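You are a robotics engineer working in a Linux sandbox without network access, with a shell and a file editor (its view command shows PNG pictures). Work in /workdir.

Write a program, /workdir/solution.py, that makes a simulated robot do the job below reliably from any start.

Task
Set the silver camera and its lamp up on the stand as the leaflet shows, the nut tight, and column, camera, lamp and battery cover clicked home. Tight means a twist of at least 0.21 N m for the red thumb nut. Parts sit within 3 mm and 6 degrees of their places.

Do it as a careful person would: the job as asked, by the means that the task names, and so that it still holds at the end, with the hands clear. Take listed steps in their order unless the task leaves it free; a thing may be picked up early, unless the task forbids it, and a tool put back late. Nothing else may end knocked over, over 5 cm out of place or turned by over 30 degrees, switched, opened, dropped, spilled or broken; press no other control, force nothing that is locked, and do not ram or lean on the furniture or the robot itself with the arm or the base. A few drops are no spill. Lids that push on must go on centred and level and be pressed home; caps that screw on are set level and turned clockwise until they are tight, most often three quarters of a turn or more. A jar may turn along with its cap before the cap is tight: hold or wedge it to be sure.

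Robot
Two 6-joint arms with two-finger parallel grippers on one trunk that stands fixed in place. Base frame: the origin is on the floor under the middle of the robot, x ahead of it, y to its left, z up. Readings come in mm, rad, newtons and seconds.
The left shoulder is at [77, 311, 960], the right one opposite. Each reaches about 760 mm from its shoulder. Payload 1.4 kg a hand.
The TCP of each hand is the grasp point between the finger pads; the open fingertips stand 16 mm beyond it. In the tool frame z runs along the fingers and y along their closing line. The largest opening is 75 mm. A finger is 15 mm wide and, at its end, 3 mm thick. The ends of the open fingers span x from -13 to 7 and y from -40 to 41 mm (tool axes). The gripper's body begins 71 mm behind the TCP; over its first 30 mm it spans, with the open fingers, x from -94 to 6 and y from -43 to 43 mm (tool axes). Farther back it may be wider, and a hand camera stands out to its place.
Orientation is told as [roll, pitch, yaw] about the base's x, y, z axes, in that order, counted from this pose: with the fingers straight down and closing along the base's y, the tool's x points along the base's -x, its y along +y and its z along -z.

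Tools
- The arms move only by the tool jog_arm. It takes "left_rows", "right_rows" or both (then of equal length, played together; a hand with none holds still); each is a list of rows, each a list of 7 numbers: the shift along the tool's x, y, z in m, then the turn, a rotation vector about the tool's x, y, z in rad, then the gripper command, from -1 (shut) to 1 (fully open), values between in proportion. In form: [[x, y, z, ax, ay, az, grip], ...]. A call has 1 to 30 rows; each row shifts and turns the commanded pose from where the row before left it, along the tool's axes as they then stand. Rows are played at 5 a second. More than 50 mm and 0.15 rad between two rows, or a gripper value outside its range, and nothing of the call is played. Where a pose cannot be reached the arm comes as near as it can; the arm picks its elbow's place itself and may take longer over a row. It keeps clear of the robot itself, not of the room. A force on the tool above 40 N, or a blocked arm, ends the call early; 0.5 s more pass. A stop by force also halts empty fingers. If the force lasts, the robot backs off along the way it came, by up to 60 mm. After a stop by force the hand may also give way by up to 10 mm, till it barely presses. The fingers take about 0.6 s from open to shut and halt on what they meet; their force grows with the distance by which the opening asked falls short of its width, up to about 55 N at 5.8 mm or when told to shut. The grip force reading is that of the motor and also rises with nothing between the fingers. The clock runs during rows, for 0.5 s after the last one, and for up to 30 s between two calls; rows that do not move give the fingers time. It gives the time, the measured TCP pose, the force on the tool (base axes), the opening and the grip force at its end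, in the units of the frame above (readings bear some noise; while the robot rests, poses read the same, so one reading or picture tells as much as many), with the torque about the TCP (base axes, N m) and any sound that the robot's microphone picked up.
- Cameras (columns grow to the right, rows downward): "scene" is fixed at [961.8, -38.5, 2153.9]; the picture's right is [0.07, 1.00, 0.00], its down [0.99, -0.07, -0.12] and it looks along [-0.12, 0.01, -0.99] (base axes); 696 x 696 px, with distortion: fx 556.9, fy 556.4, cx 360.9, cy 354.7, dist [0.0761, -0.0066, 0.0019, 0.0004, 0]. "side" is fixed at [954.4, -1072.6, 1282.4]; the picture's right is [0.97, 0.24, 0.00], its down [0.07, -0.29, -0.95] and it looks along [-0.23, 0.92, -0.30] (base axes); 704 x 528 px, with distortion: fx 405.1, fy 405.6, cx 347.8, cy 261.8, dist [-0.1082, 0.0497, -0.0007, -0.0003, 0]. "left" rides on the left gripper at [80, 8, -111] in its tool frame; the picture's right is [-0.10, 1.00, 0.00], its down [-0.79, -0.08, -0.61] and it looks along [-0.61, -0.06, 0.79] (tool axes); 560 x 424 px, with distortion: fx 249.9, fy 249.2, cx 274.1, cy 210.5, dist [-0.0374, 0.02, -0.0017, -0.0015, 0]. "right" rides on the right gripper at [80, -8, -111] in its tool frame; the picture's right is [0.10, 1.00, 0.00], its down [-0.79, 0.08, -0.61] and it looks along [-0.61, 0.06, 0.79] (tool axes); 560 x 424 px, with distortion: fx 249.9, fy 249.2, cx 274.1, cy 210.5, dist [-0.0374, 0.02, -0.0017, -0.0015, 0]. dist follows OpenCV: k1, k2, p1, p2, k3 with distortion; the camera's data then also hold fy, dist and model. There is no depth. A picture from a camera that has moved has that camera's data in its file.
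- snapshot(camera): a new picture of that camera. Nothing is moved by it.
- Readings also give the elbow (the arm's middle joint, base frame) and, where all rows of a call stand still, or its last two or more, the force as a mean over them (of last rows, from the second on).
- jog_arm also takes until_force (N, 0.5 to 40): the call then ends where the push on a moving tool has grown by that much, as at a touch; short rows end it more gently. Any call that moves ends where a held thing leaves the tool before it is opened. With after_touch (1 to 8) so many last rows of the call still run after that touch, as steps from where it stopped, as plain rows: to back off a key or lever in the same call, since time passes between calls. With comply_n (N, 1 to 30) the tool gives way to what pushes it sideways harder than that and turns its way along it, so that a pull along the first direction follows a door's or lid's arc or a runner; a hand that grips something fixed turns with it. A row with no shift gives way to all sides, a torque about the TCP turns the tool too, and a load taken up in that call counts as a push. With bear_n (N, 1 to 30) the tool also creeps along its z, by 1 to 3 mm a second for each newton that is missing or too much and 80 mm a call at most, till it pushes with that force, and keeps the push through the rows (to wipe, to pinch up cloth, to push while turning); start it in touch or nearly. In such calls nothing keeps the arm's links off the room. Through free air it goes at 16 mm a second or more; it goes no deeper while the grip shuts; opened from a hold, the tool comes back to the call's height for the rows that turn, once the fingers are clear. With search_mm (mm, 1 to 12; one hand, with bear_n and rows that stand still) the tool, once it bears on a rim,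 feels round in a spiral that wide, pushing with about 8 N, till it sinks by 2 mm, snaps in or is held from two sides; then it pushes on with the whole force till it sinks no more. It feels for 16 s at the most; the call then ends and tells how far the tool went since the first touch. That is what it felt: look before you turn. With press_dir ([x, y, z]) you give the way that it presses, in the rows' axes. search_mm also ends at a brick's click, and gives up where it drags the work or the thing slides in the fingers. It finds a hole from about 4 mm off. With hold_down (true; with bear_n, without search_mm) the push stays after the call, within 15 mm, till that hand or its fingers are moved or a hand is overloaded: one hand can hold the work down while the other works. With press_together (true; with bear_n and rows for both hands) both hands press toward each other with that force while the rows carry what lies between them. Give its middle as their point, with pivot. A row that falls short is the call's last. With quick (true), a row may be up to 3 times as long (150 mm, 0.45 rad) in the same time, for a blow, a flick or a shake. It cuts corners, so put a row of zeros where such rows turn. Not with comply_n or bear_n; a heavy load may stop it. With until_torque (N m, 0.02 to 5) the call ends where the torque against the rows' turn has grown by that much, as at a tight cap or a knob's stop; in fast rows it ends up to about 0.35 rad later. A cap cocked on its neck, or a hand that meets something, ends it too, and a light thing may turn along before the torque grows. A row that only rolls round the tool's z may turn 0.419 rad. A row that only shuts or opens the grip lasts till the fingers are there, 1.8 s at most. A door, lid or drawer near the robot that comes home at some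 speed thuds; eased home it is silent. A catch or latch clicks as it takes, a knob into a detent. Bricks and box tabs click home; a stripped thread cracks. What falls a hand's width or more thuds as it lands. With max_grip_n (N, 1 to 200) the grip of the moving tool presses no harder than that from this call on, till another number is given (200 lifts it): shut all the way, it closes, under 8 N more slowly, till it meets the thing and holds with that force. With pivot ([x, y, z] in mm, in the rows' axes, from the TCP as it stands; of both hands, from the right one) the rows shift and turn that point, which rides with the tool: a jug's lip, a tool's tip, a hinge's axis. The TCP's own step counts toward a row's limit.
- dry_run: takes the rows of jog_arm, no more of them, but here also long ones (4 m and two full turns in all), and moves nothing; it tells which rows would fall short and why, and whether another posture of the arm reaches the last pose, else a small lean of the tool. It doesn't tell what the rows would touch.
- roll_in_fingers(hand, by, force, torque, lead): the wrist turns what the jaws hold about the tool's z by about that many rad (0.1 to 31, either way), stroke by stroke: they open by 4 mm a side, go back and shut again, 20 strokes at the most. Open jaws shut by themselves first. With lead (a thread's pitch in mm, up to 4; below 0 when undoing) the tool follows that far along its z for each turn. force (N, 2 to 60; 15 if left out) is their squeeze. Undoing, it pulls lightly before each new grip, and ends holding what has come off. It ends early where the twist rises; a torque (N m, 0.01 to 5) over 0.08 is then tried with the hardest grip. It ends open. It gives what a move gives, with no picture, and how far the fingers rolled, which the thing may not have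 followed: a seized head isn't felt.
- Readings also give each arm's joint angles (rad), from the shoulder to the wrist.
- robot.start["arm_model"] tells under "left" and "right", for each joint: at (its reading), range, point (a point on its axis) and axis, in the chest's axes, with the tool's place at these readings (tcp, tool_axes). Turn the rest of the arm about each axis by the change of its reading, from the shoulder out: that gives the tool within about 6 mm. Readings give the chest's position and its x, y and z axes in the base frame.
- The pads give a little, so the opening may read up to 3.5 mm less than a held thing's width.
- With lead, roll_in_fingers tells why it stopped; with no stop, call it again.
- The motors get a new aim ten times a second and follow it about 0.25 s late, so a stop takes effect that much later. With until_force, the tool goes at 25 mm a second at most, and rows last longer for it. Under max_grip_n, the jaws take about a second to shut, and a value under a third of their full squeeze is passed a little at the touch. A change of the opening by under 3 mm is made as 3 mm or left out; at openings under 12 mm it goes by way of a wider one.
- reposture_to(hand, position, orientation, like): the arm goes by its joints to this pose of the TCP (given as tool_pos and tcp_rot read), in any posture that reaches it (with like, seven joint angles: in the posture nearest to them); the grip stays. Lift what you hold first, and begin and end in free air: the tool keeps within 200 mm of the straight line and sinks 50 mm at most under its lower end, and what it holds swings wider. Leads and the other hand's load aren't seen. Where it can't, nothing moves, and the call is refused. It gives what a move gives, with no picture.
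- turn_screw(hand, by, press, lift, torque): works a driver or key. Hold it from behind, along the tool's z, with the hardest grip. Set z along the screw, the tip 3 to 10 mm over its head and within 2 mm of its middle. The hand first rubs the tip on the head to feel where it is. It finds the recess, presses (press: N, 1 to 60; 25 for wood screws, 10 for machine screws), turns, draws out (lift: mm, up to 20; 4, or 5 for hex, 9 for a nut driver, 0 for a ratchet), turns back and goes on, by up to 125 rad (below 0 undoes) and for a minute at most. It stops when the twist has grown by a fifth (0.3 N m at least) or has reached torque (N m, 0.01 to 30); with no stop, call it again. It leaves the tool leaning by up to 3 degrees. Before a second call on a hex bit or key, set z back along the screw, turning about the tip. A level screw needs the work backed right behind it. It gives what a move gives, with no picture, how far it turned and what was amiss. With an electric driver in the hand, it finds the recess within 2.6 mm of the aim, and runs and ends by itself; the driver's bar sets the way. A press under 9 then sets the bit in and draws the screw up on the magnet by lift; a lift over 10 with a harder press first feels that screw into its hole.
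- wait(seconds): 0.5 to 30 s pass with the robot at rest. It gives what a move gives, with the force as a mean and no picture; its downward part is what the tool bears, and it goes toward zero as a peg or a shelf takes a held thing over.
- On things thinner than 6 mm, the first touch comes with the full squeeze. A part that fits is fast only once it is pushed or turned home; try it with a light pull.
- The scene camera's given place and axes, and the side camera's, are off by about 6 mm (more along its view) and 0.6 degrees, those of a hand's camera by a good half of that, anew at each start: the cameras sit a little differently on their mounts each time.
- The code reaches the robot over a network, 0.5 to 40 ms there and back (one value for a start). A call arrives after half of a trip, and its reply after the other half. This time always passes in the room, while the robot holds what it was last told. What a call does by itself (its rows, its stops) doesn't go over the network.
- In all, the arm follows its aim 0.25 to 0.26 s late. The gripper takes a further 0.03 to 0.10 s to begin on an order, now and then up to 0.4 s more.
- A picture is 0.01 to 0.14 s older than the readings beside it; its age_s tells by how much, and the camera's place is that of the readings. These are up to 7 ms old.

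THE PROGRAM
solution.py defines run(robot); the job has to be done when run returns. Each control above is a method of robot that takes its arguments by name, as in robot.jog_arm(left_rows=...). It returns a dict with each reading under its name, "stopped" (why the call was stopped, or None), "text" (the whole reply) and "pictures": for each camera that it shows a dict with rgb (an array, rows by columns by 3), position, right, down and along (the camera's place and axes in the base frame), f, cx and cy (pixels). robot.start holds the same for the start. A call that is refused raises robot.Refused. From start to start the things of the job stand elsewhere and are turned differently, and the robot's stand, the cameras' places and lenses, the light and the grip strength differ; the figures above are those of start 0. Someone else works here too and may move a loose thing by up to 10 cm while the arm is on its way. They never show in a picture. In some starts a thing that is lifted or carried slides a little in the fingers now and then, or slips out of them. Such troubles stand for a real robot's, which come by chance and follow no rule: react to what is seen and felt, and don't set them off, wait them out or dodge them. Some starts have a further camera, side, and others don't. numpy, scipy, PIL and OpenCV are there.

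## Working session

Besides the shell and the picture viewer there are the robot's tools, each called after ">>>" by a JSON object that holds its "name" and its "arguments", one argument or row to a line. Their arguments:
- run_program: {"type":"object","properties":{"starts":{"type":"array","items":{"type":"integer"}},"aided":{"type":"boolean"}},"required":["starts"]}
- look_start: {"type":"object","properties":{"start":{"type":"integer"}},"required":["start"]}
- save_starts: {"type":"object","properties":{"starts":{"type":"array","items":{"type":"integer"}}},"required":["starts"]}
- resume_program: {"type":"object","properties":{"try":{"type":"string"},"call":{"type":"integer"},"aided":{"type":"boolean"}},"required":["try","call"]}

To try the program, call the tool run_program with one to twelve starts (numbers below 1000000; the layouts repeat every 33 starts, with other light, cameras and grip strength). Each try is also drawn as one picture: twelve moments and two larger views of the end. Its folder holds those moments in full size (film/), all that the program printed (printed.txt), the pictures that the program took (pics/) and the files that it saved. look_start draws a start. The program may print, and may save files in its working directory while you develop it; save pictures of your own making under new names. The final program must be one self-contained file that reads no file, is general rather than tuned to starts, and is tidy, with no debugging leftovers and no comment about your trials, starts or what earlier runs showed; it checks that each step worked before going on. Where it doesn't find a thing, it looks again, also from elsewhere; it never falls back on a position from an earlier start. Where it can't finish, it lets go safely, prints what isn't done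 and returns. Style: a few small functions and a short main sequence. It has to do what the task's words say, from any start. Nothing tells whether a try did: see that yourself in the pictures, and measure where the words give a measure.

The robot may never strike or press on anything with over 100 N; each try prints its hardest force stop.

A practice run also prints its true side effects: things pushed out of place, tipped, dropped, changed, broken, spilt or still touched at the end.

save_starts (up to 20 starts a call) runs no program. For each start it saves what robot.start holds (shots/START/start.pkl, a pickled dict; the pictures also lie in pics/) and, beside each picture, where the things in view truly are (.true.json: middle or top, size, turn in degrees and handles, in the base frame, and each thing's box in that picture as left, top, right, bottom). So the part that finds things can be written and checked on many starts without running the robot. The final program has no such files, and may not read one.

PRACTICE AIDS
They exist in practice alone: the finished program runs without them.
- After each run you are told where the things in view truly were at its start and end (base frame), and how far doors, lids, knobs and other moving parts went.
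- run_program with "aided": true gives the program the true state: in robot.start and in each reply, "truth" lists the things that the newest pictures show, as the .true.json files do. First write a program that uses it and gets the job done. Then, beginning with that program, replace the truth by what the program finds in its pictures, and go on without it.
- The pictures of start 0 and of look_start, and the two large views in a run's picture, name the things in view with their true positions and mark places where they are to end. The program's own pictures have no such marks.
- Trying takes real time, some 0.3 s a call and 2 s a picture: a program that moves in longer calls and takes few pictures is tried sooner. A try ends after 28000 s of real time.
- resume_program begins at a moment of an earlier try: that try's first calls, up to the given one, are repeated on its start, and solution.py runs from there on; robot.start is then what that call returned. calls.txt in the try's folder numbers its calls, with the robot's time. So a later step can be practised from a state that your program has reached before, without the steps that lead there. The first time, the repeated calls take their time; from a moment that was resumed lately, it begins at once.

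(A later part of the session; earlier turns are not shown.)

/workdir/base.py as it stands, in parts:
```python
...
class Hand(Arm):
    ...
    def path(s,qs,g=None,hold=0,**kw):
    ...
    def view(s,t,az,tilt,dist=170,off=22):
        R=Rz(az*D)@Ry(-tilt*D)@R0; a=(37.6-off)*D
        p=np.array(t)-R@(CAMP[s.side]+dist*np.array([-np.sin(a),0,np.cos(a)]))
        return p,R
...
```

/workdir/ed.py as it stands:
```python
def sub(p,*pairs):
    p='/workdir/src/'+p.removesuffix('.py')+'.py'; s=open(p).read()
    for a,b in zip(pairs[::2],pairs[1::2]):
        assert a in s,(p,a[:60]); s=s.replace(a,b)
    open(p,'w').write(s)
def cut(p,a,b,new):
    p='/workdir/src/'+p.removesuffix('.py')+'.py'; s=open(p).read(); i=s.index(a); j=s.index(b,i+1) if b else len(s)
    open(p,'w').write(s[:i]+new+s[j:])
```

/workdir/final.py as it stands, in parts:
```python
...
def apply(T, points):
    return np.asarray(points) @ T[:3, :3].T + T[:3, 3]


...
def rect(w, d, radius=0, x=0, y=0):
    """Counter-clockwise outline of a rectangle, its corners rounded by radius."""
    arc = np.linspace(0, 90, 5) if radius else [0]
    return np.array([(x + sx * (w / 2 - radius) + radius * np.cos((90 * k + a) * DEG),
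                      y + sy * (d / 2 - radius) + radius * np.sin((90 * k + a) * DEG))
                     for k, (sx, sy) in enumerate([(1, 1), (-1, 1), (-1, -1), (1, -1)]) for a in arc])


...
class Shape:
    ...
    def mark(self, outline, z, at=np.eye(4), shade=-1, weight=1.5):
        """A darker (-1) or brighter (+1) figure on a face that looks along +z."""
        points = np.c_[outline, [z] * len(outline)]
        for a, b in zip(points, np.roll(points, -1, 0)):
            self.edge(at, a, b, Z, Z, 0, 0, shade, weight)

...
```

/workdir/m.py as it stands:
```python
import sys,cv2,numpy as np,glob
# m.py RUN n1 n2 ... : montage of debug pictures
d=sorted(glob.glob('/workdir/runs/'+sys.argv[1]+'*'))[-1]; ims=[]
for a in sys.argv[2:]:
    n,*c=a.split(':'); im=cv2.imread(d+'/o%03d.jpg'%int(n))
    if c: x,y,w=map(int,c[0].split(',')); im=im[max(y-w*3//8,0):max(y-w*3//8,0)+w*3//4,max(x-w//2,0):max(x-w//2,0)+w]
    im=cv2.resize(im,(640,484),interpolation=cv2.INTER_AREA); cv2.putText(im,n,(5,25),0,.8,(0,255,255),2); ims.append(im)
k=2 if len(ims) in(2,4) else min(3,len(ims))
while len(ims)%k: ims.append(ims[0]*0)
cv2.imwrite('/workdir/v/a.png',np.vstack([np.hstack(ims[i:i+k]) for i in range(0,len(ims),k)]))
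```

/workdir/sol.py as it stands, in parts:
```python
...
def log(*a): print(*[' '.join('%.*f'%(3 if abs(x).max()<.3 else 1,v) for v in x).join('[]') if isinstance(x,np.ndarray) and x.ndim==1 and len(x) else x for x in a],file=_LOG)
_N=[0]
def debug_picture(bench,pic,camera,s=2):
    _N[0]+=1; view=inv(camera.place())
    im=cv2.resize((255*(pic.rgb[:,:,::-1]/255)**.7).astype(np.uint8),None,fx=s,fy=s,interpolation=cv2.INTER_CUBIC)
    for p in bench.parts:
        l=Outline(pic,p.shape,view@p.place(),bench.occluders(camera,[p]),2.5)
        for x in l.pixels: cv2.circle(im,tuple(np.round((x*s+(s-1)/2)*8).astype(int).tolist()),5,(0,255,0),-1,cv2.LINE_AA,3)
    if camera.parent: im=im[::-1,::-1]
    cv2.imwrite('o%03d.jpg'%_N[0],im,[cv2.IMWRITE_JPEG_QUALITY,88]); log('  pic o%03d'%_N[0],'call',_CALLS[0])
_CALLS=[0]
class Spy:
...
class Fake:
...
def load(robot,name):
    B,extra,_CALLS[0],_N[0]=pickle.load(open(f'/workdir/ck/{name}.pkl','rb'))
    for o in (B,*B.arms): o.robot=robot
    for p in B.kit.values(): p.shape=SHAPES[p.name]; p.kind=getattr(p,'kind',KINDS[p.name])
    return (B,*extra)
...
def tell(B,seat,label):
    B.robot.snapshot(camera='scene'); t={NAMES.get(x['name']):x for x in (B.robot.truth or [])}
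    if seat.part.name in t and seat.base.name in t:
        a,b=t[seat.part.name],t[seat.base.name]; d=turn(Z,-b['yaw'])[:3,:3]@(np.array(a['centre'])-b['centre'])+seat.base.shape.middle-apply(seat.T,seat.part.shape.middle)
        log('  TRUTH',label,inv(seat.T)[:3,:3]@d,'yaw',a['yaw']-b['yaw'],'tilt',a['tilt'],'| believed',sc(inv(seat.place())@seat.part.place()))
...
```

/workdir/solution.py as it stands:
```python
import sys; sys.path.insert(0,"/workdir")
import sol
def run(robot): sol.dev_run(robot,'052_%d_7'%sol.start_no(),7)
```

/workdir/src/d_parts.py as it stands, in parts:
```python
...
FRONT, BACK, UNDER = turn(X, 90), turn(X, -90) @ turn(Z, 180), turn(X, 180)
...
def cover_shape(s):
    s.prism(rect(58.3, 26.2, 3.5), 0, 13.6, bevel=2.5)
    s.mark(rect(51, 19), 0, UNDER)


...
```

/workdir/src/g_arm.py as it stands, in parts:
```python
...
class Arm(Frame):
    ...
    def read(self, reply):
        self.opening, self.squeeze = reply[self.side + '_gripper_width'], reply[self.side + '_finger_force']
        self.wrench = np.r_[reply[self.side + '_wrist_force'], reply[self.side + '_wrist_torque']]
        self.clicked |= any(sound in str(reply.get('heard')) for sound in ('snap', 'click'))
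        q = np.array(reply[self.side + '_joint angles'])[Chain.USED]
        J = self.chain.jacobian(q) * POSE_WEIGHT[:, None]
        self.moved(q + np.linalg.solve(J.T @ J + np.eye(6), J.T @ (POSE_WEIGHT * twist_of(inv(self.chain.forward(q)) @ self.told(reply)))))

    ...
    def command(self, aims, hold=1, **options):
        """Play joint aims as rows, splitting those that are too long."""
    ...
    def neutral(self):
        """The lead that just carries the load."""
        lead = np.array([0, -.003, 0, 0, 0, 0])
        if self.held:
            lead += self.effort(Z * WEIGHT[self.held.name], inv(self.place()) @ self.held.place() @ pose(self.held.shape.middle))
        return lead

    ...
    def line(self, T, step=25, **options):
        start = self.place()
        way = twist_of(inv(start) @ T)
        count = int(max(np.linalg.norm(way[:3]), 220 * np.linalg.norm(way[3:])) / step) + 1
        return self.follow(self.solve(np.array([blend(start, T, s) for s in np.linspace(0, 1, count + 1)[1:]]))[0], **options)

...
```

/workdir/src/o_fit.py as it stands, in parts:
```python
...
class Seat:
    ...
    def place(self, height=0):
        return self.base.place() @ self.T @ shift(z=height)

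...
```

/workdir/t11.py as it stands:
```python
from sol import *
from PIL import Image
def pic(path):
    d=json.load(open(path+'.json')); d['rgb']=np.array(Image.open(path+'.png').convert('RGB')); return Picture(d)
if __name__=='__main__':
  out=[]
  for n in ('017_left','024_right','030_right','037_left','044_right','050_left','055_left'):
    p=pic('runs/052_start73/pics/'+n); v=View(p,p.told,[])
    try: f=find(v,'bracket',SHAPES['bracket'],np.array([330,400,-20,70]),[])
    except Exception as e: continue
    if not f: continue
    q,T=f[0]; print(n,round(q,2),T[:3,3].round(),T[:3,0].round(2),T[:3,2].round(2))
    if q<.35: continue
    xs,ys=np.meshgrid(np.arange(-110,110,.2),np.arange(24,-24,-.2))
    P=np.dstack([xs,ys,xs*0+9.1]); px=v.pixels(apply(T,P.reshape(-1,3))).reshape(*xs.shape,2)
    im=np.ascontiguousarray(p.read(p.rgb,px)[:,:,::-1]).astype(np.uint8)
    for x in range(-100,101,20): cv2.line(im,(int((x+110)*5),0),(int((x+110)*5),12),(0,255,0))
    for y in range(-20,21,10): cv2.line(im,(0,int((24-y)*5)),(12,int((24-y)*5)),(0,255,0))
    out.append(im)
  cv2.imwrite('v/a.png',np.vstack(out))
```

```bash
cd /workdir; awk '/ROUTE/{n++} n==2' runs/054*/log.txt | grep "fit cover\|pic o\|gripped\|SLID\|TRUTH\|at grip" | sed 's/^ *//; s/-0\.0/0/g' | cut -c1-110 | head -48
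```

```text
fit cover True q 0.46 n 237 s 1.2 [0 0.0 -0.5 -2.5 0 0]
pic o120 call 856
fit cover True q 0.55 n 167 s 0.8 [0 -0.5 0.0 0 0.0 0]
pic o121 call 861
fit cover True q 0.54 n 180 s 0.7 [-0.152 -0.118 -0.282 034 0.083 0.041]
pic o122 call 865
at grip 24 [0.0 0.9 -0.4 -0.6 0.2 0.1] [-2.6 2.3 -1.6]
gripped cover 26.3 51.0 [-0.9 1.6 -0.4]
fit cover True q 0.44 n 196 s 1.7 [-0.8 -0.4 -1.8 -0.3 -1.4 -0.5]
pic o123 call 872
fit cover True q 0.45 n 194 s 0.7 [0.1 0.1 0.3 -0.1 1.1 0.2]
pic o124 call 877
fit cover True q 0.35 n 109 s 0.6 [0.0 -0.1 0.3 0.1 0.3 0]
pic o125 call 881
fit cover True q 0.33 n 115 s 0.8 [-0.196 051 0.233 0.086 0.067 010]
pic o126 call 883
at grip 26 [0.5 -0.1 0.3 0.0 0.0 0.1] [-1.9 -0.3 -2.4]
gripped cover 57.2 49.6 [-2.8 0.6 -0.6]
fit cover True q 0.61 n 218 s 1.2 [-0.2 -1.2 1.7 -1.9 -0.2 -0.1]
pic o127 call 891
fit cover True q 0.62 n 230 s 1.5 [0.1 -2.0 1.0 -0.4 0.1 0.1]
pic o128 call 897
SLID cover 4 0.47 -> 0.63 [-0.2 0.4 -0.1 -4.5 -0.1 -0.2]
fit cover True q 0.63 n 123 s 0.7 [-0.2 0.4 -0.1 -4.5 -0.1 -0.2]
pic o129 call 900
SLID cover 10 0.49 -> 0.64 [0.5 -2.1 1.1 4.9 0.2 0.4]
fit cover True q 0.64 n 226 s 1.4 [0.5 -2.1 1.1 4.9 0.2 0.4]
pic o130 call 901
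fit cover False q 0.00 n 48 s 0.0 [000 0.006 009 000 002 006]
pic o131 call 907
fit cover True q 0.59 n 126 s 1.1 [0 -0.8 0.6 1.0 0 0]
pic o132 call 908
TRUTH lined [0.2 6.1 9.2] yaw 0.0 tilt 6 | believed [-0.3 -0.1 11.5 0.1 -0.4 -0.1]
fit cover False q 0.00 n 41 s 0.0 [002 0.005 012 0.002 0.001 0.000]
pic o133 call 921
fit cover True q 0.50 n 122 s 0.4 [0.017 -0.237 0.136 0.253 0.013 0.023]
pic o134 call 922
fit cover False q 0.00 n 41 s 0.0 [0.001 004 0.020 002 0.002 0.002]
pic o135 call 929
fit cover True q 0.53 n 129 s 0.5 [0 -0.1 0.1 0.6 0.1 0.1]
pic o136 call 930
TRUTH lined [-0.8 6.1 7.2] yaw 0.0 tilt 6 | believed [0 0.8 10.2 0.5 0.3 0.1]
fit cover False q 0.01 n 16 s 0.0 [0.004 012 0.030 008 003 000]
pic o137 call 943
fit cover True q 0.57 n 122 s 0.5 [0.1 -0.1 0.1 0.4 -0.1 0]
pic o138 call 944
fit cover False q 0.24 n 105 s 0.2 [013 0.107 -0.261 0.139 049 068]
pic o139 call 951
```

```bash
cd /workdir && rm -f v/a.png; python m.py 054_start71 127:560,440,520 129:560,480,520 130:560,440,520 131:560,480,520 132:560,440,520 134:560,440,520
```

```text
(no output)
```

View /workdir/v/a.png

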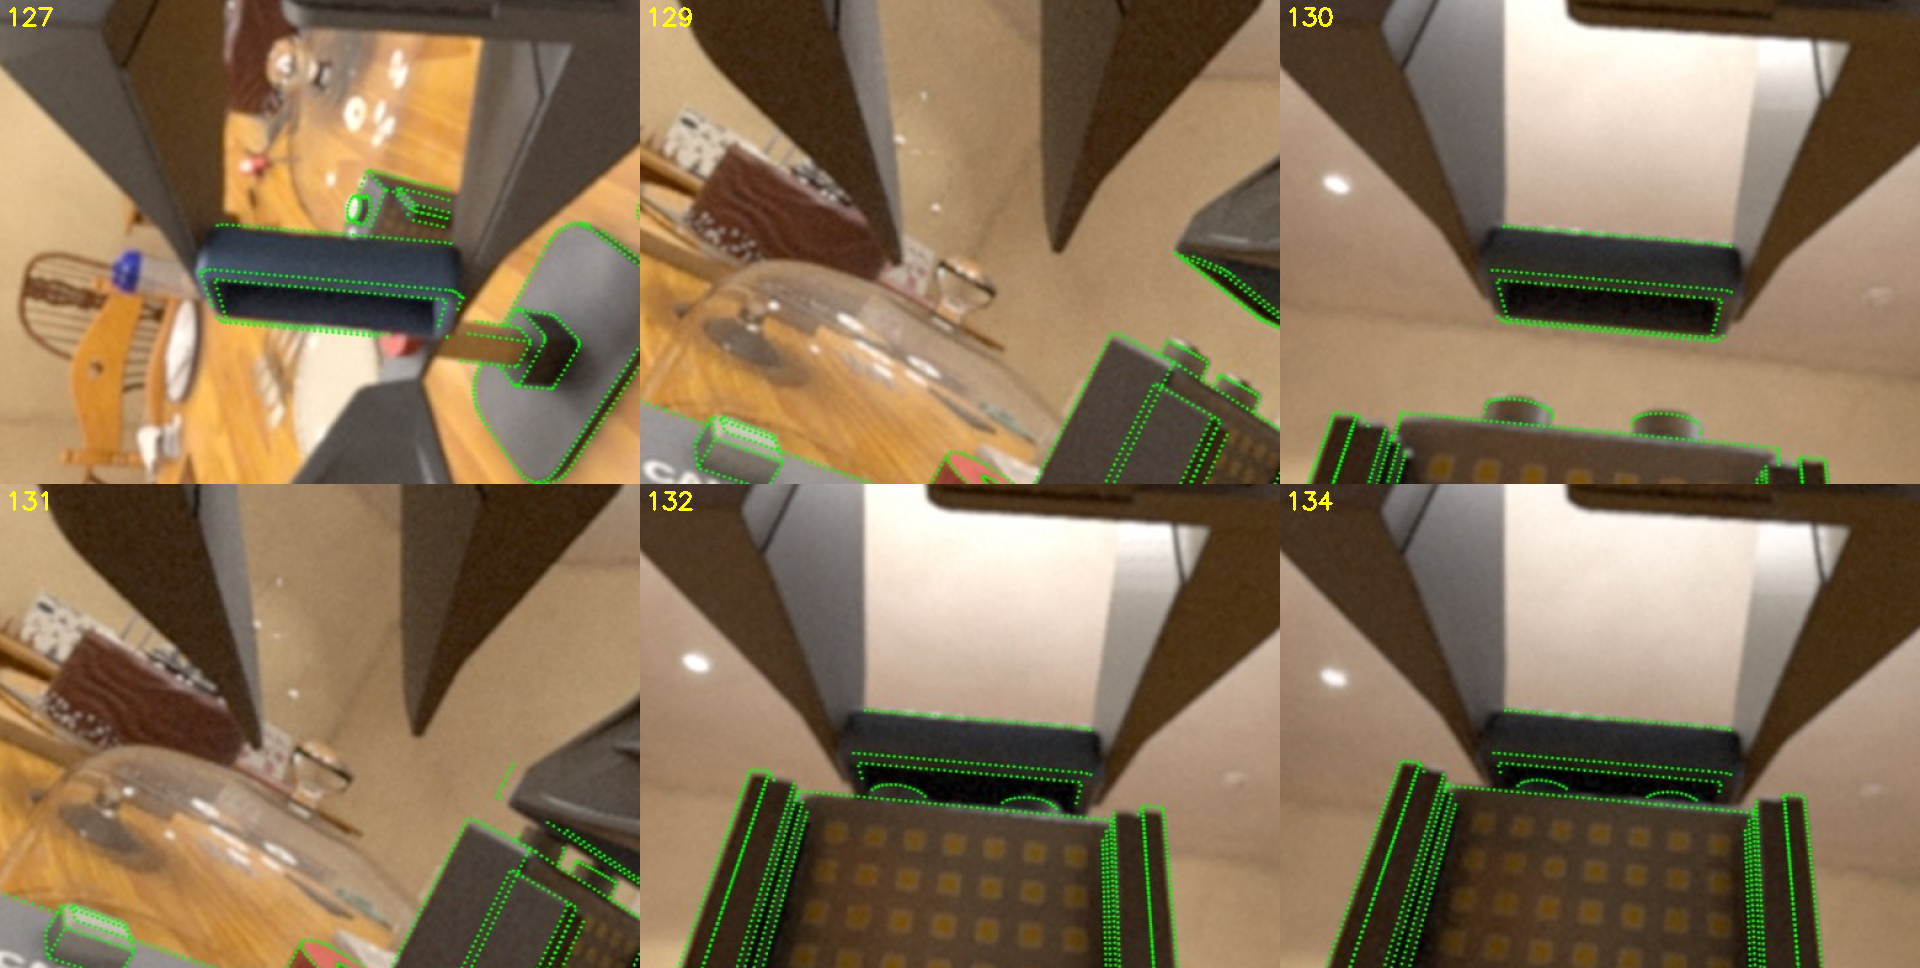

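```bash
cd /workdir && rm -f v/a.png; ls runs/054_start71/pics | grep png | tr '\n' ' ' | cut -c1-400; sed -n '/^class Shape/,$p' src/a_geom.py | head -90
```

```text
1001_left.png 1002_right.png 1009_left.png 1010_right.png 1013_scene.png 1021_left.png 1022_right.png 1029_left.png 1030_right.png 1032_scene.png 1040_scene.png 1048_left.png 1049_right.png 1058_right.png 1060_right.png 1068_right.png 1071_right.png 1074_left.png 1075_right.png 1084_left.png 1085_right.png 1086_scene.png 1091_scene.png 1095_left.png 1096_right.png 1097_scene.png 1108_scene.png 111
class Shape:
    """Convex solids, which hide and collide, and the edges that a camera can see on them."""

    def __init__(self):
        self.solids, self.rows, self.glass = [], [], False

    def edge(self, at, a, b, n1, n2, smooth=0, bevel=0, shade=0, weight=1):
        """n1 and n2 are the normals of the faces that meet; shade is +1 where the left side is the brighter."""
        R = at[:3, :3]
        self.rows.append(np.r_[apply(at, a), apply(at, b), R @ n1, R @ n2, smooth, bevel, shade, weight])

    def solid(self, corners):
        corners = np.asarray(corners, float)
        planes = np.r_[ConvexHull(corners).equations, np.c_[np.eye(3), -corners.max(0)], np.c_[-np.eye(3), corners.min(0)]]
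        planes = planes[np.unique(planes.round(4) + 0., axis=0, return_index=True)[1]]
        self.solids.append((planes, corners))

    def prism(self, outline, z0, z1, at=np.eye(4), bevel=0, top=1, bottom=1, sides=1):
        """top, bottom and sides weigh those edges; 0 leaves them out."""
        n = len(outline)
        low, high = np.c_[outline, [z0] * n], np.c_[outline, [z1] * n]
        normals = unit(np.cross(np.roll(low, -1, 0) - low, Z))
        for i in range(n):
            j = (i + 1) % n
            self.edge(at, high[i], high[j], normals[i], Z, 0, bevel, 0, top)
            self.edge(at, low[i], low[j], normals[i], -Z, 0, bevel, 0, bottom)
            smooth = normals[i] @ normals[j] > .8
            self.edge(at, low[j], high[j], normals[i], normals[j], smooth, 0 if smooth else bevel, 0, sides)
        self.solid(apply(at, np.r_[low, high]))

    def mark(self, outline, z, at=np.eye(4), shade=-1, weight=1.5):
        """A darker (-1) or brighter (+1) figure on a face that looks along +z."""
        points = np.c_[outline, [z] * len(outline)]
        for a, b in zip(points, np.roll(points, -1, 0)):
            self.edge(at, a, b, Z, Z, 0, 0, shade, weight)

    def add(self, other, at):
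        for r in other.rows:
            self.edge(at, r[:3], r[3:6], r[6:9], r[9:12], *r[12:])
        for planes, corners in other.solids:
            self.solids.append((planes @ inv(at), apply(at, corners)))
        return self

    def done(self):
        rows = np.array([r for r in self.rows if r[-1] > 0]).reshape(-1, 16)
        self.a, self.b, self.n1, self.n2 = np.split(rows[:, :12], 4, 1)
        self.smooth, self.bevel, self.shade, self.weight = rows[:, 12:].T
        self.corners = np.concatenate([c for _, c in self.solids])
        self.middle = (self.corners.min(0) + self.corners.max(0)) / 2
        self.radius = np.linalg.norm(self.corners - self.middle, axis=1).max()
        return self

    def hides(self, eye, points, grow):
        """Which points lie behind the shape (grown by so many mm), seen from the eye."""
        hidden = np.zeros(len(points), bool)
        rays = points - eye
        along = np.clip(rays @ (self.middle - eye) / (rays * rays).sum(1), 0, 1)
        near = np.linalg.norm(eye + along[:, None] * rays - self.middle, axis=1) < self.radius + 2 * abs(grow)
        if near.any() and not self.glass:
            for planes, _ in self.solids:
                rate = rays[near] @ planes[:, :3].T
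                rate[abs(rate) < 1e-9] = 1e-9
                t = (grow - planes[:, :3] @ eye - planes[:, 3]) / rate
                enter = np.where(rate < 0, t, 0).max(1)
                hidden[near] |= enter < np.where(rate > 0, t, 1).min(1).clip(max=1)
        return hidden

    def gap(self, points):
        """A lower bound of each point's distance from the shape; negative inside."""
        return np.min([(p[:, :3] @ points.T + p[:, 3:]).max(0) for p, _ in self.solids], 0)

    def edge_points(self, index, fraction, eye):
        """Points on edges as the eye sees them: a rounded edge lies a little inside the sharp one."""
        a, b, n1, n2 = self.a[index], self.b[index], self.n1[index], self.n2[index]
        points = a + fraction[:, None] * (b - a)
        ray = eye - points
        both = ((n1 * ray).sum(1) > 0) & ((n2 * ray).sum(1) > 0)
        rim = unit(np.cross(b - a, ray))
        rim *= np.sign((rim * (n1 + n2)).sum(1))[:, None]
        return points + self.bevel[index, None] * (np.where(both[:, None], unit(n1 + n2), rim) - n1 - n2), ~both
```

```bash
cd /workdir && ls runs/054_start71/pics | grep "^\(8[89]\|90\).*png" | tr '\n' ' '; python - <<'E'
from t11 import *
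out=[]
for n in ('891_right','897_right'):
    p=pic('runs/054_start71/pics/'+n); im=p.rgb[::-1,::-1,::-1]
    c=im[165:275,200:370]; c=(255*(c/255)**.55).astype(np.uint8)
    out.append(cv2.resize(c,None,fx=5,fy=5,interpolation=cv2.INTER_CUBIC))
cv2.imwrite('v/a.png',np.hstack(out))
E
```

```text
881_left.png 888_left.png 891_left.png 895_right.png 897_right.png 904_right.png 908_right.png Traceback (most recent call last):
  File "<stdin>", line 4, in <module>
  File "/workdir/t11.py", line 4, in pic
    d=json.load(open(path+'.json')); d['rgb']=np.array(Image.open(path+'.png').convert('RGB')); return Picture(d)
                ~~~~^^^^^^^^^^^^^^
FileNotFoundError: [Errno 2] No such file or directory: 'runs/054_start71/pics/891_right.json'
```

View /workdir/v/a.png

```text
The path /workdir/v/a.png does not exist. Please provide a valid path.
```

```bash
cd /workdir && python - <<'E'
from t11 import *
out=[]
for n in ('904_right','908_right'):
    p=pic('runs/054_start71/pics/'+n); im=p.rgb[::-1,::-1,::-1]
    c=im[165:275,195:365]; c=(255*(c/255)**.55).astype(np.uint8)
    out.append(cv2.resize(c,None,fx=5,fy=5,interpolation=cv2.INTER_CUBIC))
cv2.imwrite('v/a.png',np.hstack(out))
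E
```

```text
(no output)
```

View /workdir/v/a.png

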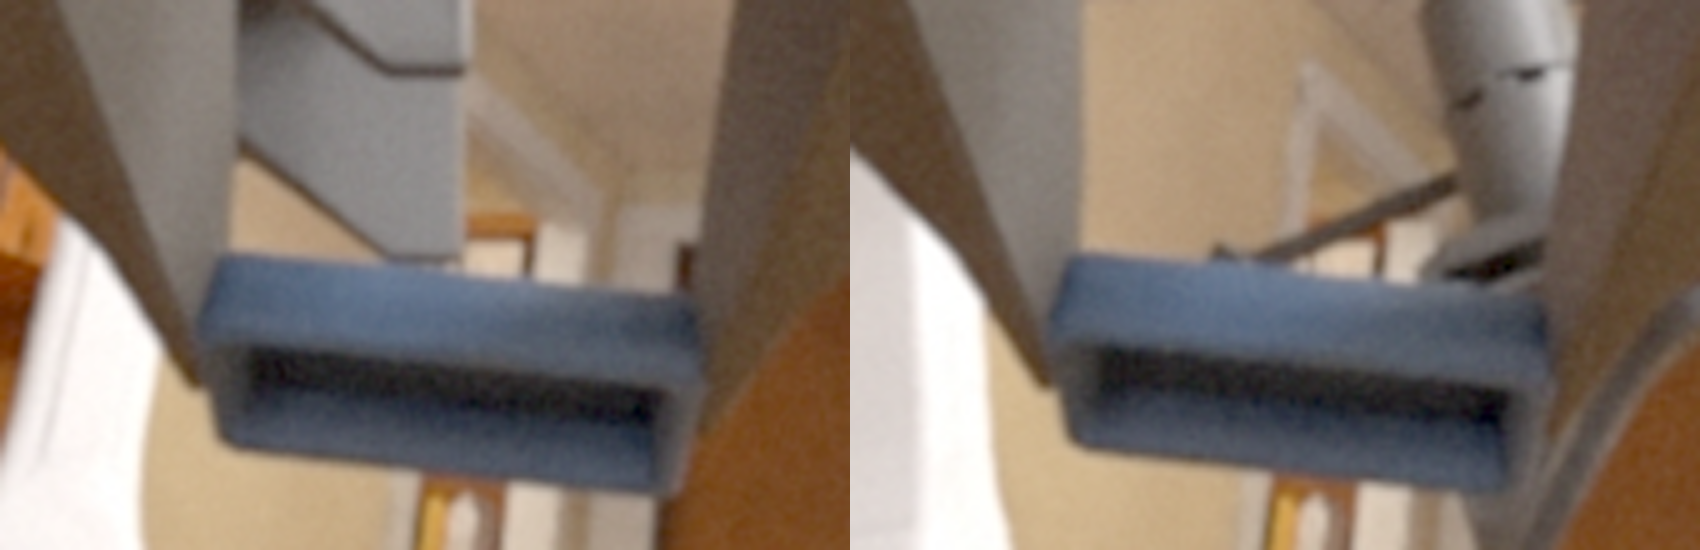

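```bash
cd /workdir && python - <<'E'
from ed import *
sub('d_parts.py','''    s.mark(rect(51, 19), 0, UNDER)
''','')
s=open('sol.py').read().replace("    if camera.parent: im=im[::-1,::-1]\n","    if camera.parent: im=im[::-1,::-1]\n    if os.path.exists('/workdir/TELL'): pickle.dump((pic.rgb.astype(np.uint8),pic.K,{k:view@p.place() for k,p in bench.kit.items()}),open('o%03d.pkl'%_N[0],'wb'))\n"); open('sol.py','w').write(s)
E
```

```text
(no output)
```

>>> {"name": "resume_program", "arguments": {
  "try": "052_start71",
  "call": 815,
  "aided": true
}}

```text
start 71: the program ran to its end; ended at 1651 s after 211 calls; force stops 0; side effects: none; picture: runs/055_start71/film.png
truly, at the start (base frame, mm): photo stand foot middle [588.0, 41.0, 782.0], turned -96.0 degrees; camera bracket middle [430.0, 60.0, 782.0], turned -89.0 degrees; green battery middle [423.0, -334.0, 785.0], turned -82.0 degrees; green battery middle [397.0, -174.0, 785.0], turned -1.0 degrees; amber filter middle [470.0, -136.0, 807.0], turned -81.0 degrees; white diffuser middle [487.0, -224.0, 816.0], turned -81.0 degrees; square column middle [548.0, -108.0, 831.0], turned -81.0 degrees; red thumb nut middle [420.0, 234.0, 768.0], turned -126.0 degrees; silver camera middle [611.0, 251.0, 782.0], turned -179.0 degrees; black photo lamp middle [506.0, 244.0, 784.0], turned 74.0 degrees; blue battery cover middle [398.0, 368.0, 766.0], turned 117.0 degrees; camera parts holder middle [513.0, -174.0, 771.0], turned -81.0 degrees; bracket rest middle [430.0, 60.0, 767.0], turned -89.0 degrees; photo stand leaflet middle [658.0, 532.0, 893.0], turned -51.0 degrees
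truly, at the end (base frame, mm): photo stand foot middle [588.0, 41.0, 782.0], turned -96.0 degrees; camera bracket middle [588.0, 41.0, 891.0], turned -94.0 degrees; green battery middle [583.0, -34.0, 944.0], turned 26.0 degrees; green battery middle [585.0, -4.0, 944.0], turned -57.0 degrees; amber filter middle [470.0, -136.0, 807.0], turned -81.0 degrees; white diffuser middle [487.0, -224.0, 816.0], turned -81.0 degrees; square column middle [588.0, 41.0, 837.0], turned -96.0 degrees; red thumb nut middle [588.0, 41.0, 900.0], turned -144.0 degrees; silver camera middle [611.0, 251.0, 782.0], turned -179.0 degrees; black photo lamp middle [575.0, -18.0, 926.0], turned -94.0 degrees; blue battery cover middle [584.0, -19.0, 968.0], turned -94.0 degrees; camera parts holder middle [513.0, -175.0, 771.0], turned -81.0 degrees; blue washing bowl middle [590.0, -430.0, 801.0], turned 0.0 degrees; bracket rest middle [430.0, 60.0, 767.0], turned -89.0 degrees
Trouble: no way to press on the cover.
```

```bash
cd /workdir && grep "TRUTH\|ROUTE\|click\|watch\|seated\|fit cover\|gripped" runs/055*/log.txt | sed 's/^ *//; s/-0\.0/0/g' | cut -c1-110 | head -50
```

```text
ROUTE cover 2.85 left 26.0 [0.0 0.0 11.3] [-0.1 0.0 -1.0] right 58.0 [0.0 0.0 11.3] [0.0 -1.0 0.1]
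gripped cover 25.0 50.8 [0.1 -0.1 0.3]
fit cover True q 0.86 n 74 s 0.6 [-0.5 0.0 -0.5 0.1 -0.6 -0.1]
fit cover True q 0.85 n 74 s 0.8 [0.2 0 -0.5 -0.1 -1.5 -0.1]
fit cover True q 0.78 n 96 s 2.0 [-0.8 0.4 0.7 0.8 1.5 -0.3]
fit cover True q 0.75 n 110 s 1.1 [-0.1 0.5 0.0 0.4 0.3 0]
gripped cover 57.4 53.0 [-1.2 -0.5 -0.8]
fit cover True q 0.66 n 100 s 0.7 [0.1 0.8 -0.5 0.0 -0.3 0.4]
fit cover True q 0.75 n 100 s 0.2 [0.013 -0.190 0.039 -0.220 0.065 004]
watch 157 seen 0.62 across 0.97 [-36.1 225.8 -47.8]
fit cover True q 0.67 n 35 s 0.6 [0 0.4 -0.2 -0.3 0.1 0.1]
fit cover True q 0.75 n 100 s 0.2 [0.015 058 0.007 -0.109 0.005 0.021]
fit cover True q 0.54 n 24 s 0.7 [-0.1 0.4 -0.4 0.0 0.1 0.1]
fit cover True q 0.58 n 60 s 0.1 [0.007 030 032 061 011 0.013]
TRUTH lined [-0.4 1.1 11.2] yaw -1.0 tilt 1 | believed [0 0.6 10.8 -0.2 -0.5 0]
TRUTH slid [-0.4 0.1 1.2] yaw -1.0 tilt 1 | believed [0.7 0.2 1.5 -0.2 -0.4 0.1]
fit cover True q 0.51 n 25 s 0.1 [064 010 056 022 0.045 023]
fit cover True q 0.59 n 60 s 0.8 [0.0 -0.2 -0.2 -0.4 0.0 0.0]
TRUTH lined [-0.4 0.1 10.2] yaw -1.0 tilt 0 | believed [-0.2 0 10.3 -1.0 0.3 0.0]
TRUTH slid [-0.4 1.1 1.2] yaw -1.0 tilt 1 | believed [0.3 0.8 1.0 -0.3 -0.2 0.1]
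fit cover True q 0.93 n 36 s 0.1 [000 041 061 0.012 0.016 015]
TRUTH lined [-0.4 0.1 1.2] yaw -1.0 tilt 0 | believed [-0.7 -0.5 1.6 -0.6 0.4 -0.6]
fit cover True q 0.51 n 25 s 0.3 [-0.1 0.0 -0.3 0.4 0.0 0]
fit cover True q 0.60 n 60 s 0.4 [0.003 0.111 0.087 0.211 0.009 033]
TRUTH lined [0.6 1.1 13.2] yaw -1.0 tilt 2 | believed [1.2 0.5 11.7 -1.7 -0.4 -0.3]
TRUTH slid [-0.4 0.1 2.2] yaw -1.0 tilt 2 | believed [1.3 0.1 0.5 -0.9 -1.4 -0.6]
fit cover True q 0.51 n 18 s 1.0 [-0.2 -0.8 0.1 0.2 0 -0.1]
fit cover True q 0.65 n 59 s 0.5 [0.0 0.2 0.1 0.3 0 0.0]
TRUTH lined [-0.4 0.1 4.2] yaw -1.0 tilt 1 | believed [0.2 0.0 3.7 0.3 -0.6 -1.0]
fit cover True q 0.53 n 26 s 0.5 [030 -0.276 0.248 -0.175 -0.120 -0.145]
fit cover True q 0.60 n 60 s 0.4 [0.018 0.144 0.078 0.246 046 013]
TRUTH lined [-0.4 1.1 11.2] yaw -1.0 tilt 3 | believed [-0.2 0.2 10.9 -1.1 -0.3 -0.9]
TRUTH slid [1.6 1.2 2.2] yaw -1.0 tilt 2 | believed [2.3 0 1.0 -0.5 -1.1 -0.3]
fit cover True q 0.63 n 45 s 1.1 [0.3 -0.8 0.4 0.1 -0.2 -0.3]
fit cover True q 0.67 n 41 s 0.9 [0.2 0.2 0.1 0.1 0.0 0.4]
seated cover [True, True] [0.5 -0.7 0.4 0.2 -0.2 0.2]
ROUTE cover 1.15 right 58.0 [0 -4.0 11.3] [0 -1.0 -0.3]
fit cover True q 0.56 n 70 s 1.6 [1.2 0.3 -0.3 -0.1 0 0]
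fit cover True q 0.66 n 75 s 1.3 [0.6 0.0 0.0 0.1 0.1 0.2]
gripped cover 57.1 48.4 [0.3 1.6 -0.8]
fit cover True q 0.78 n 129 s 0.8 [0.0 -0.1 0.5 -2.7 0 0]
fit cover True q 0.80 n 129 s 0.2 [0.014 0.124 072 -0.236 0.028 -0.126]
watch 150 seen 0.92 across 0.98 [-38.8 245.6 -33.3]
fit cover True q 0.68 n 45 s 1.2 [0 -1.1 0.1 0.2 0.1 0.2]
fit cover True q 0.80 n 128 s 0.4 [003 0.138 0.003 0.072 001 035]
fit cover True q 0.64 n 36 s 0.9 [0.2 -0.3 0.9 0.2 0 0.0]
fit cover True q 0.74 n 104 s 2.6 [0.0 0.0 -0.9 0.7 0 -0.1]
TRUTH lined [-0.4 1.1 9.2] yaw 0.0 tilt 3 | believed [0 0.0 9.6 0.8 0.2 0.1]
TRUTH slid [-0.4 0.1 2.2] yaw 0.0 tilt 2 | believed [0.6 -0.4 1.3 -0.2 -0.3 0.0]
fit cover True q 0.85 n 26 s 0.8 [0 0 -1.5 0 0.3 0.3]
```

```bash
cd /workdir && grep "press\|click\|ROUTE\|TRUTH slid\|STOP" runs/055*/log.txt | sed 's/^ *//; s/-0\.0/0/g' | cut -c1-110 | head -30; sed -n 1,58p src/g_arm.py | grep -n "STIFF\|lag\|LAG\|clicked\|JUMP" ; cat src/b_hand.py | head -24
```

```text
ROUTE cover 2.85 left 26.0 [0.0 0.0 11.3] [-0.1 0.0 -1.0] right 58.0 [0.0 0.0 11.3] [0.0 -1.0 0.1]
TRUTH slid [-0.4 0.1 1.2] yaw -1.0 tilt 1 | believed [0.7 0.2 1.5 -0.2 -0.4 0.1]
press 18 [1.5 1.1 0.2] [0.3 -0.1 1.2 -0.4 -0.2 0.0]
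press 23 [-0.7 -0.1 0.9] [2.1 0.9 1.4 -0.7 -0.2 0.3]
TRUTH slid [-0.4 1.1 1.2] yaw -1.0 tilt 1 | believed [0.3 0.8 1.0 -0.3 -0.2 0.1]
press 18 [-1.5 -1.3 1.1] [-0.2 0.1 0.7 -0.6 -0.1 0.3]
press 23 [-0.9 0.8 1.9] [-0.4 0.1 0.8 -1.0 -0.2 0.2]
STOP stopped in row 13 (right hand): the arm was blocked (hand on something outside); the commanded pose is no
TRUTH slid [-0.4 0.1 2.2] yaw -1.0 tilt 2 | believed [1.3 0.1 0.5 -0.9 -1.4 -0.6]
press 18 [-3.9 -2.6 4.7] [1.0 -0.2 0.7 -1.4 -1.3 -1.1]
STOP stopped in row 12 (right hand): the arm was blocked (hand on something outside); the commanded pose is no
TRUTH slid [1.6 1.2 2.2] yaw -1.0 tilt 2 | believed [2.3 0 1.0 -0.5 -1.1 -0.3]
press 18 [-4.1 -2.8 3.7] [3.4 0.7 0.5 -0.8 -1.0 -0.4]
STOP stopped in row 11 (right hand): the arm was blocked (hand on something outside); the commanded pose is no
STOP None ["right hand out of reach, approached as far as the arm can: row 1 (row 1: the arm can't take that p
TROUBLE no way to press on the cover call 965
ROUTE cover 1.15 right 58.0 [0 -4.0 11.3] [0 -1.0 -0.3]
TRUTH slid [-0.4 0.1 2.2] yaw 0.0 tilt 2 | believed [0.6 -0.4 1.3 -0.2 -0.3 0.0]
press 18 [-1.5 -1.4 1.0] [2.0 0.4 -0.7 -0.4 -0.1 0.0]
3:STIFFNESS = np.array([80, 80, 80, 10, 10, 10.])
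4:LAG = np.array([.0075, .022, .018, .017, .013, .013])
5:JUMP = np.array([.0015, .004, .0015, .003, .003, .002])
25:        self.parked = self.clicked = False
34:        self.clicked |= any(sound in str(reply.get('heard')) for sound in ('snap', 'click'))
49:        load = weight - STIFFNESS * (self.aim - q)
50:        self.causes = np.array([np.ones(6), load, np.tanh(load / STIFFNESS / .007), np.ones(6)])
51:        self.lag = LAG + [0, .0021 * (weight[1] - 7), 0, .004 * (abs(weight[3]) - 1), 0, 0]
def box_corners(x0, x1, y0, y1, z0, z1):
    return np.array(list(itertools.product((x0, x1), (y0, y1), (z0, z1))), float)


def finger_shape(side):
    """One finger in the tool frame, its pad in the plane y = 0."""
    shape, mirror = Shape(), np.array([1, side, 1.])
    sections = [(16.5, 2, -6), (11, 3, -9.4), (-12.7, 7.3, -26), (-35, 16.5, -41), (-49, 22.5, -60), (-58, 23.5, -90)]
    rings = [box_corners(back, 6.6, 0, thick, z, z) * mirror for z, thick, back in sections]
    for a, b in zip(rings, rings[1:]):
        shape.solid(np.r_[a, b])
    shape.solid(box_corners(-94, 6.6, 0, 24, -70, -56) * mirror)
    shape.solid(box_corners(*((-94, -60) if side > 0 else (-30, 6.6)), -38, 0, -70, -59) * mirror)
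    outer = [(6.6, 0, 16.5), (6.6, 2, 16.5), (6.6, 7.3, -12.7)] + (
        [(6.6, 22.3, -48.5), (6.6, 23.9, -58)] if side > 0 else [(6.6, 22.9, -50.3), (6.6, 23, -64)])
    inner = [(3.6, 0, 16.5), (-9.4, 0, 11), (-25.5, 0, -12), (-40.6, 0, -35)]
    for line in (np.array(outer) * mirror, np.array(inner) * mirror):
        for a, b in zip(line, line[1:]):
            shape.edge(np.eye(4), a, b, X, X)
    return shape.done()


def palm_shape():
    shape = Shape()
```

```bash
cd /workdir && cat >> sol.py <<'E'
if os.path.exists('/workdir/TELL'):
    def press(arm, at, forces):
        for force in forces:
            rest, effort = arm.q + arm.neutral(), arm.effort(-Z * force, at)
            effort += np.clip(effort, -arm.lag, arm.lag); q0=arm.q
            if arm.clicked: break
            r=arm.command(rest + np.outer([.2, .4, .6, .8, 1], effort))
            log('  peak',force,'F',arm.wrench[:3],'lead',effort*100,'dq',(arm.q-q0)*100,'q',arm.q*100,'clip',(arm.aim-rest-effort)*100,arm.opening,arm.clicked)
            if arm.held: tell(_B[0],arm.held.seat,'peak')
            if r['stopped'] or arm.command(rest + np.outer([.8, .6, .4, .2, .05], effort))['stopped']: break
        return arm.clicked
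E
python - <<'E'
from sol import *
B,seats,k=load(Fake(5),'052_71_7'); print(B.right.chain.range.T)
E
```

```text
[[-2.583 -1.536  0.035 -1.536  0.035 -2.059]
 [ 3.019  2.059  3.054  1.536  3.107  2.059]]
```

>>> {"name": "resume_program", "arguments": {
  "try": "052_start71",
  "call": 815,
  "aided": true
}}

```text
start 71: the program ran to its end; ended at 1590 s after 179 calls; force stops 0; side effects: none; picture: runs/056_start71/film.png
truly, at the start (base frame, mm): photo stand foot middle [588.0, 41.0, 782.0], turned -96.0 degrees; camera bracket middle [430.0, 60.0, 782.0], turned -89.0 degrees; green battery middle [423.0, -334.0, 785.0], turned -82.0 degrees; green battery middle [397.0, -174.0, 785.0], turned -1.0 degrees; amber filter middle [470.0, -136.0, 807.0], turned -81.0 degrees; white diffuser middle [487.0, -224.0, 816.0], turned -81.0 degrees; square column middle [548.0, -108.0, 831.0], turned -81.0 degrees; red thumb nut middle [420.0, 234.0, 768.0], turned -126.0 degrees; silver camera middle [611.0, 251.0, 782.0], turned -179.0 degrees; black photo lamp middle [506.0, 244.0, 784.0], turned 74.0 degrees; blue battery cover middle [398.0, 368.0, 766.0], turned 117.0 degrees; camera parts holder middle [513.0, -174.0, 771.0], turned -81.0 degrees; bracket rest middle [430.0, 60.0, 767.0], turned -89.0 degrees; photo stand leaflet middle [658.0, 532.0, 893.0], turned -51.0 degrees
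truly, at the end (base frame, mm): photo stand foot middle [588.0, 41.0, 782.0], turned -96.0 degrees; camera bracket middle [588.0, 41.0, 891.0], turned -94.0 degrees; green battery middle [583.0, -34.0, 944.0], turned 26.0 degrees; green battery middle [585.0, -3.0, 944.0], turned -59.0 degrees; amber filter middle [470.0, -136.0, 807.0], turned -81.0 degrees; white diffuser middle [487.0, -224.0, 816.0], turned -81.0 degrees; square column middle [588.0, 41.0, 837.0], turned -96.0 degrees; red thumb nut middle [588.0, 41.0, 900.0], turned -144.0 degrees; silver camera middle [611.0, 251.0, 782.0], turned -179.0 degrees; black photo lamp middle [575.0, -18.0, 926.0], turned -94.0 degrees; blue battery cover middle [584.0, -19.0, 968.0], turned -94.0 degrees; camera parts holder middle [513.0, -175.0, 771.0], turned -81.0 degrees; blue washing bowl middle [590.0, -430.0, 801.0], turned 0.0 degrees; bracket rest middle [430.0, 60.0, 767.0], turned -89.0 degrees
Trouble: no way to press on the cover.
```

```bash
cd /workdir && grep "peak\|ROUTE\|STOP\|TROUBLE" runs/056*/log.txt | sed 's/^ *//; s/-0\.0/0/g; s/\.0\([] ]\)/\1/g' | cut -c1-190 | head -24
```

```text
ROUTE cover 2.85 left 26 [0 0 11.3] [-0.1 0 -1] right 58 [0 0 11.3] [0 -1 0.1]
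STOP stopped in row 6 (right hand): the arm was blocked (hand on something outside); the commanded pose is now the measured one []
peak 18 F [1.5 0.3 2.9] lead [0.1 15.2 10.3 37.4 4.8 -0.2] dq [0 0.5 0.9 -1.9 -0.9 -1.2] q [72.8 71.2 188.7 -125.5 235.5 -14.7] clip [-0.1 -14.3 -9.4 -39.1 -5.7 -0.9] 57.4 False
TRUTH peak [-0.4 0.1 2.2] yaw 0 tilt 1 | believed [2.9 0.4 13.9 -2.4 -1.5 0.8]
STOP stopped in row 6 (right hand): the arm was blocked (hand on something outside); the commanded pose is now the measured one []
peak 18 F [1.2 0.5 2.8] lead [0.1 15.2 10.3 37.2 4.9 -0.3] dq [0.5 -0.2 0.6 1 -0.2 -0.6] q [73 71 187.9 -122.8 236.5 -13.9] clip [0.4 -15.1 -9.6 -36 -5 -0.3] 57.4 False
TRUTH peak [-0.4 0.1 2.2] yaw 0 tilt 1 | believed [3.5 0.8 12.1 -1.2 -1.1 0.5]
STOP stopped in row 6 (right hand): the arm was blocked (hand on something outside); the commanded pose is now the measured one []
peak 18 F [-0.5 -0.8 2.1] lead [0.1 15.2 10.2 37.3 5.2 -0.5] dq [0.2 -0.3 0.7 0.1 -0.7 -1.2] q [72.9 71.6 188.3 -125.8 235.8 -14.8] clip [0.1 -15.2 -9.5 -36.9 -6 -0.8] 57.4 False
TRUTH peak [-0.4 0.1 2.2] yaw 0 tilt 1 | believed [3.6 0.2 14.4 -1.8 -1.4 0.8]
STOP stopped in row 6 (right hand): the arm was blocked (hand on something outside); the commanded pose is now the measured one []
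peak 18 F [0.6 -1.1 2.7] lead [0.1 15.2 10.2 37.1 5.2 -0.4] dq [0.1 -0.3 0.7 0.9 -0.4 -0.7] q [73.2 71.6 188.3 -125 236.6 -14.7] clip [0 -15.1 -9.5 -36.1 -5.6 -0.3] 57.4 False
TRUTH peak [-0.4 0.1 2.2] yaw 0 tilt 1 | believed [3.1 1.1 12.3 -1.2 -1.1 0.4]
TROUBLE no way to press on the cover call 938
ROUTE cover 1.15 right 58 [0 -4 11.3] [0 -1 -0.3]
STOP stopped in row 6 (right hand): the arm was blocked; the commanded pose is now the measured one []
peak 18 F [-0.7 0 1.6] lead [0.1 15.3 11.2 34.2 -8.7 -0.3] dq [0.1 -0.1 1.5 -1.7 -0.5 -0.5] q [67.6 55.3 162.3 -28.6 226.8 24.8] clip [0 -15.1 -9.6 -35.8 8.2 -0.2] 57.1 True
TRUTH peak [-0.4 0.1 0.2] yaw 0 tilt 1 | believed [1.7 -2.9 12.4 -2.3 -1.6 -0.1]
```

```bash
cd /workdir && sed -n 26,58p src/g_arm.py; python - <<'E'
from sol import *
out=[]
for f in sorted(glob.glob('runs/055_start71/o*.pkl')):
    rgb,K,P=pickle.load(open(f,'rb')); T=P['cover']; e=inv(T)[:3,3]
    if e[2]<-40 and np.linalg.norm(e)<190 and abs(e[0])<30:
        xs,ys=np.meshgrid(np.arange(-34,34,.125),np.arange(17,-17,-.125)); p=apply(T,np.dstack([xs,ys,xs*0]).reshape(-1,3)); px=(p[:,:2]/p[:,2:]*K.diagonal()[:2]+K[:2,2]).reshape(*xs.shape,2).astype(np.float32)
        im=cv2.remap(rgb,px[...,0],px[...,1],cv2.INTER_CUBIC)[:,:,::-1]; im=np.ascontiguousarray((255*(im/255)**.5).astype(np.uint8))
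        for x in range(-30,31,5): cv2.line(im,((x+34)*8,0),((x+34)*8,14),(0,255,0))
        for y in range(-15,16,5): cv2.line(im,(0,(17-y)*8),(14,(17-y)*8),(0,255,0))
        out.append(im); print(f[-8:],e.round())
    if len(out)==2: break
cv2.imwrite('v/a.png',np.hstack(out))
E
```

```text
        self.read(robot.start)

    def told(self, reply):
        return pose(reply[self.side + '_tool_pos'], Rotation.from_euler('xyz', reply[self.side + '_tcp_rot']).as_matrix()) @ FINGERS_DOWN

    def read(self, reply):
        self.opening, self.squeeze = reply[self.side + '_gripper_width'], reply[self.side + '_finger_force']
        self.wrench = np.r_[reply[self.side + '_wrist_force'], reply[self.side + '_wrist_torque']]
        self.clicked |= any(sound in str(reply.get('heard')) for sound in ('snap', 'click'))
        q = np.array(reply[self.side + '_joint angles'])[Chain.USED]
        J = self.chain.jacobian(q) * POSE_WEIGHT[:, None]
        self.moved(q + np.linalg.solve(J.T @ J + np.eye(6), J.T @ (POSE_WEIGHT * twist_of(inv(self.chain.forward(q)) @ self.told(reply)))))

    def moved(self, q):
        """Take in a new posture; the wobble is forgotten as the joints turn."""
        fade = np.exp(-abs(q - self.q) / .1 - abs(q - self.q).max() / .4)
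        wobble = np.arange(self.slot.stop - 6, self.slot.stop)
        self.belief.P[wobble] *= fade[:, None]
        self.belief.P[:, wobble] *= fade
        self.belief.P[wobble, wobble] += (1 - fade ** 2) * WOBBLE ** 2
        self.errors[3] *= fade
        self.q = q
        weight = self.chain.weight(q)
        load = weight - STIFFNESS * (self.aim - q)
        self.causes = np.array([np.ones(6), load, np.tanh(load / STIFFNESS / .007), np.ones(6)])
        self.lag = LAG + [0, .0021 * (weight[1] - 7), 0, .004 * (abs(weight[3]) - 1), 0, 0]
        self.correct(np.zeros(24))

    def correct(self, step):
        self.errors += step.reshape(4, 6)
        self.angles = self.q + (self.errors * self.causes).sum(0)
        self.T = self.chain.forward(self.angles)
        self.J = np.hstack(self.chain.jacobian(self.angles) * self.causes[:, None])
o116.pkl [-11. 162. -95.]
o117.pkl [ -6. 136. -90.]
```

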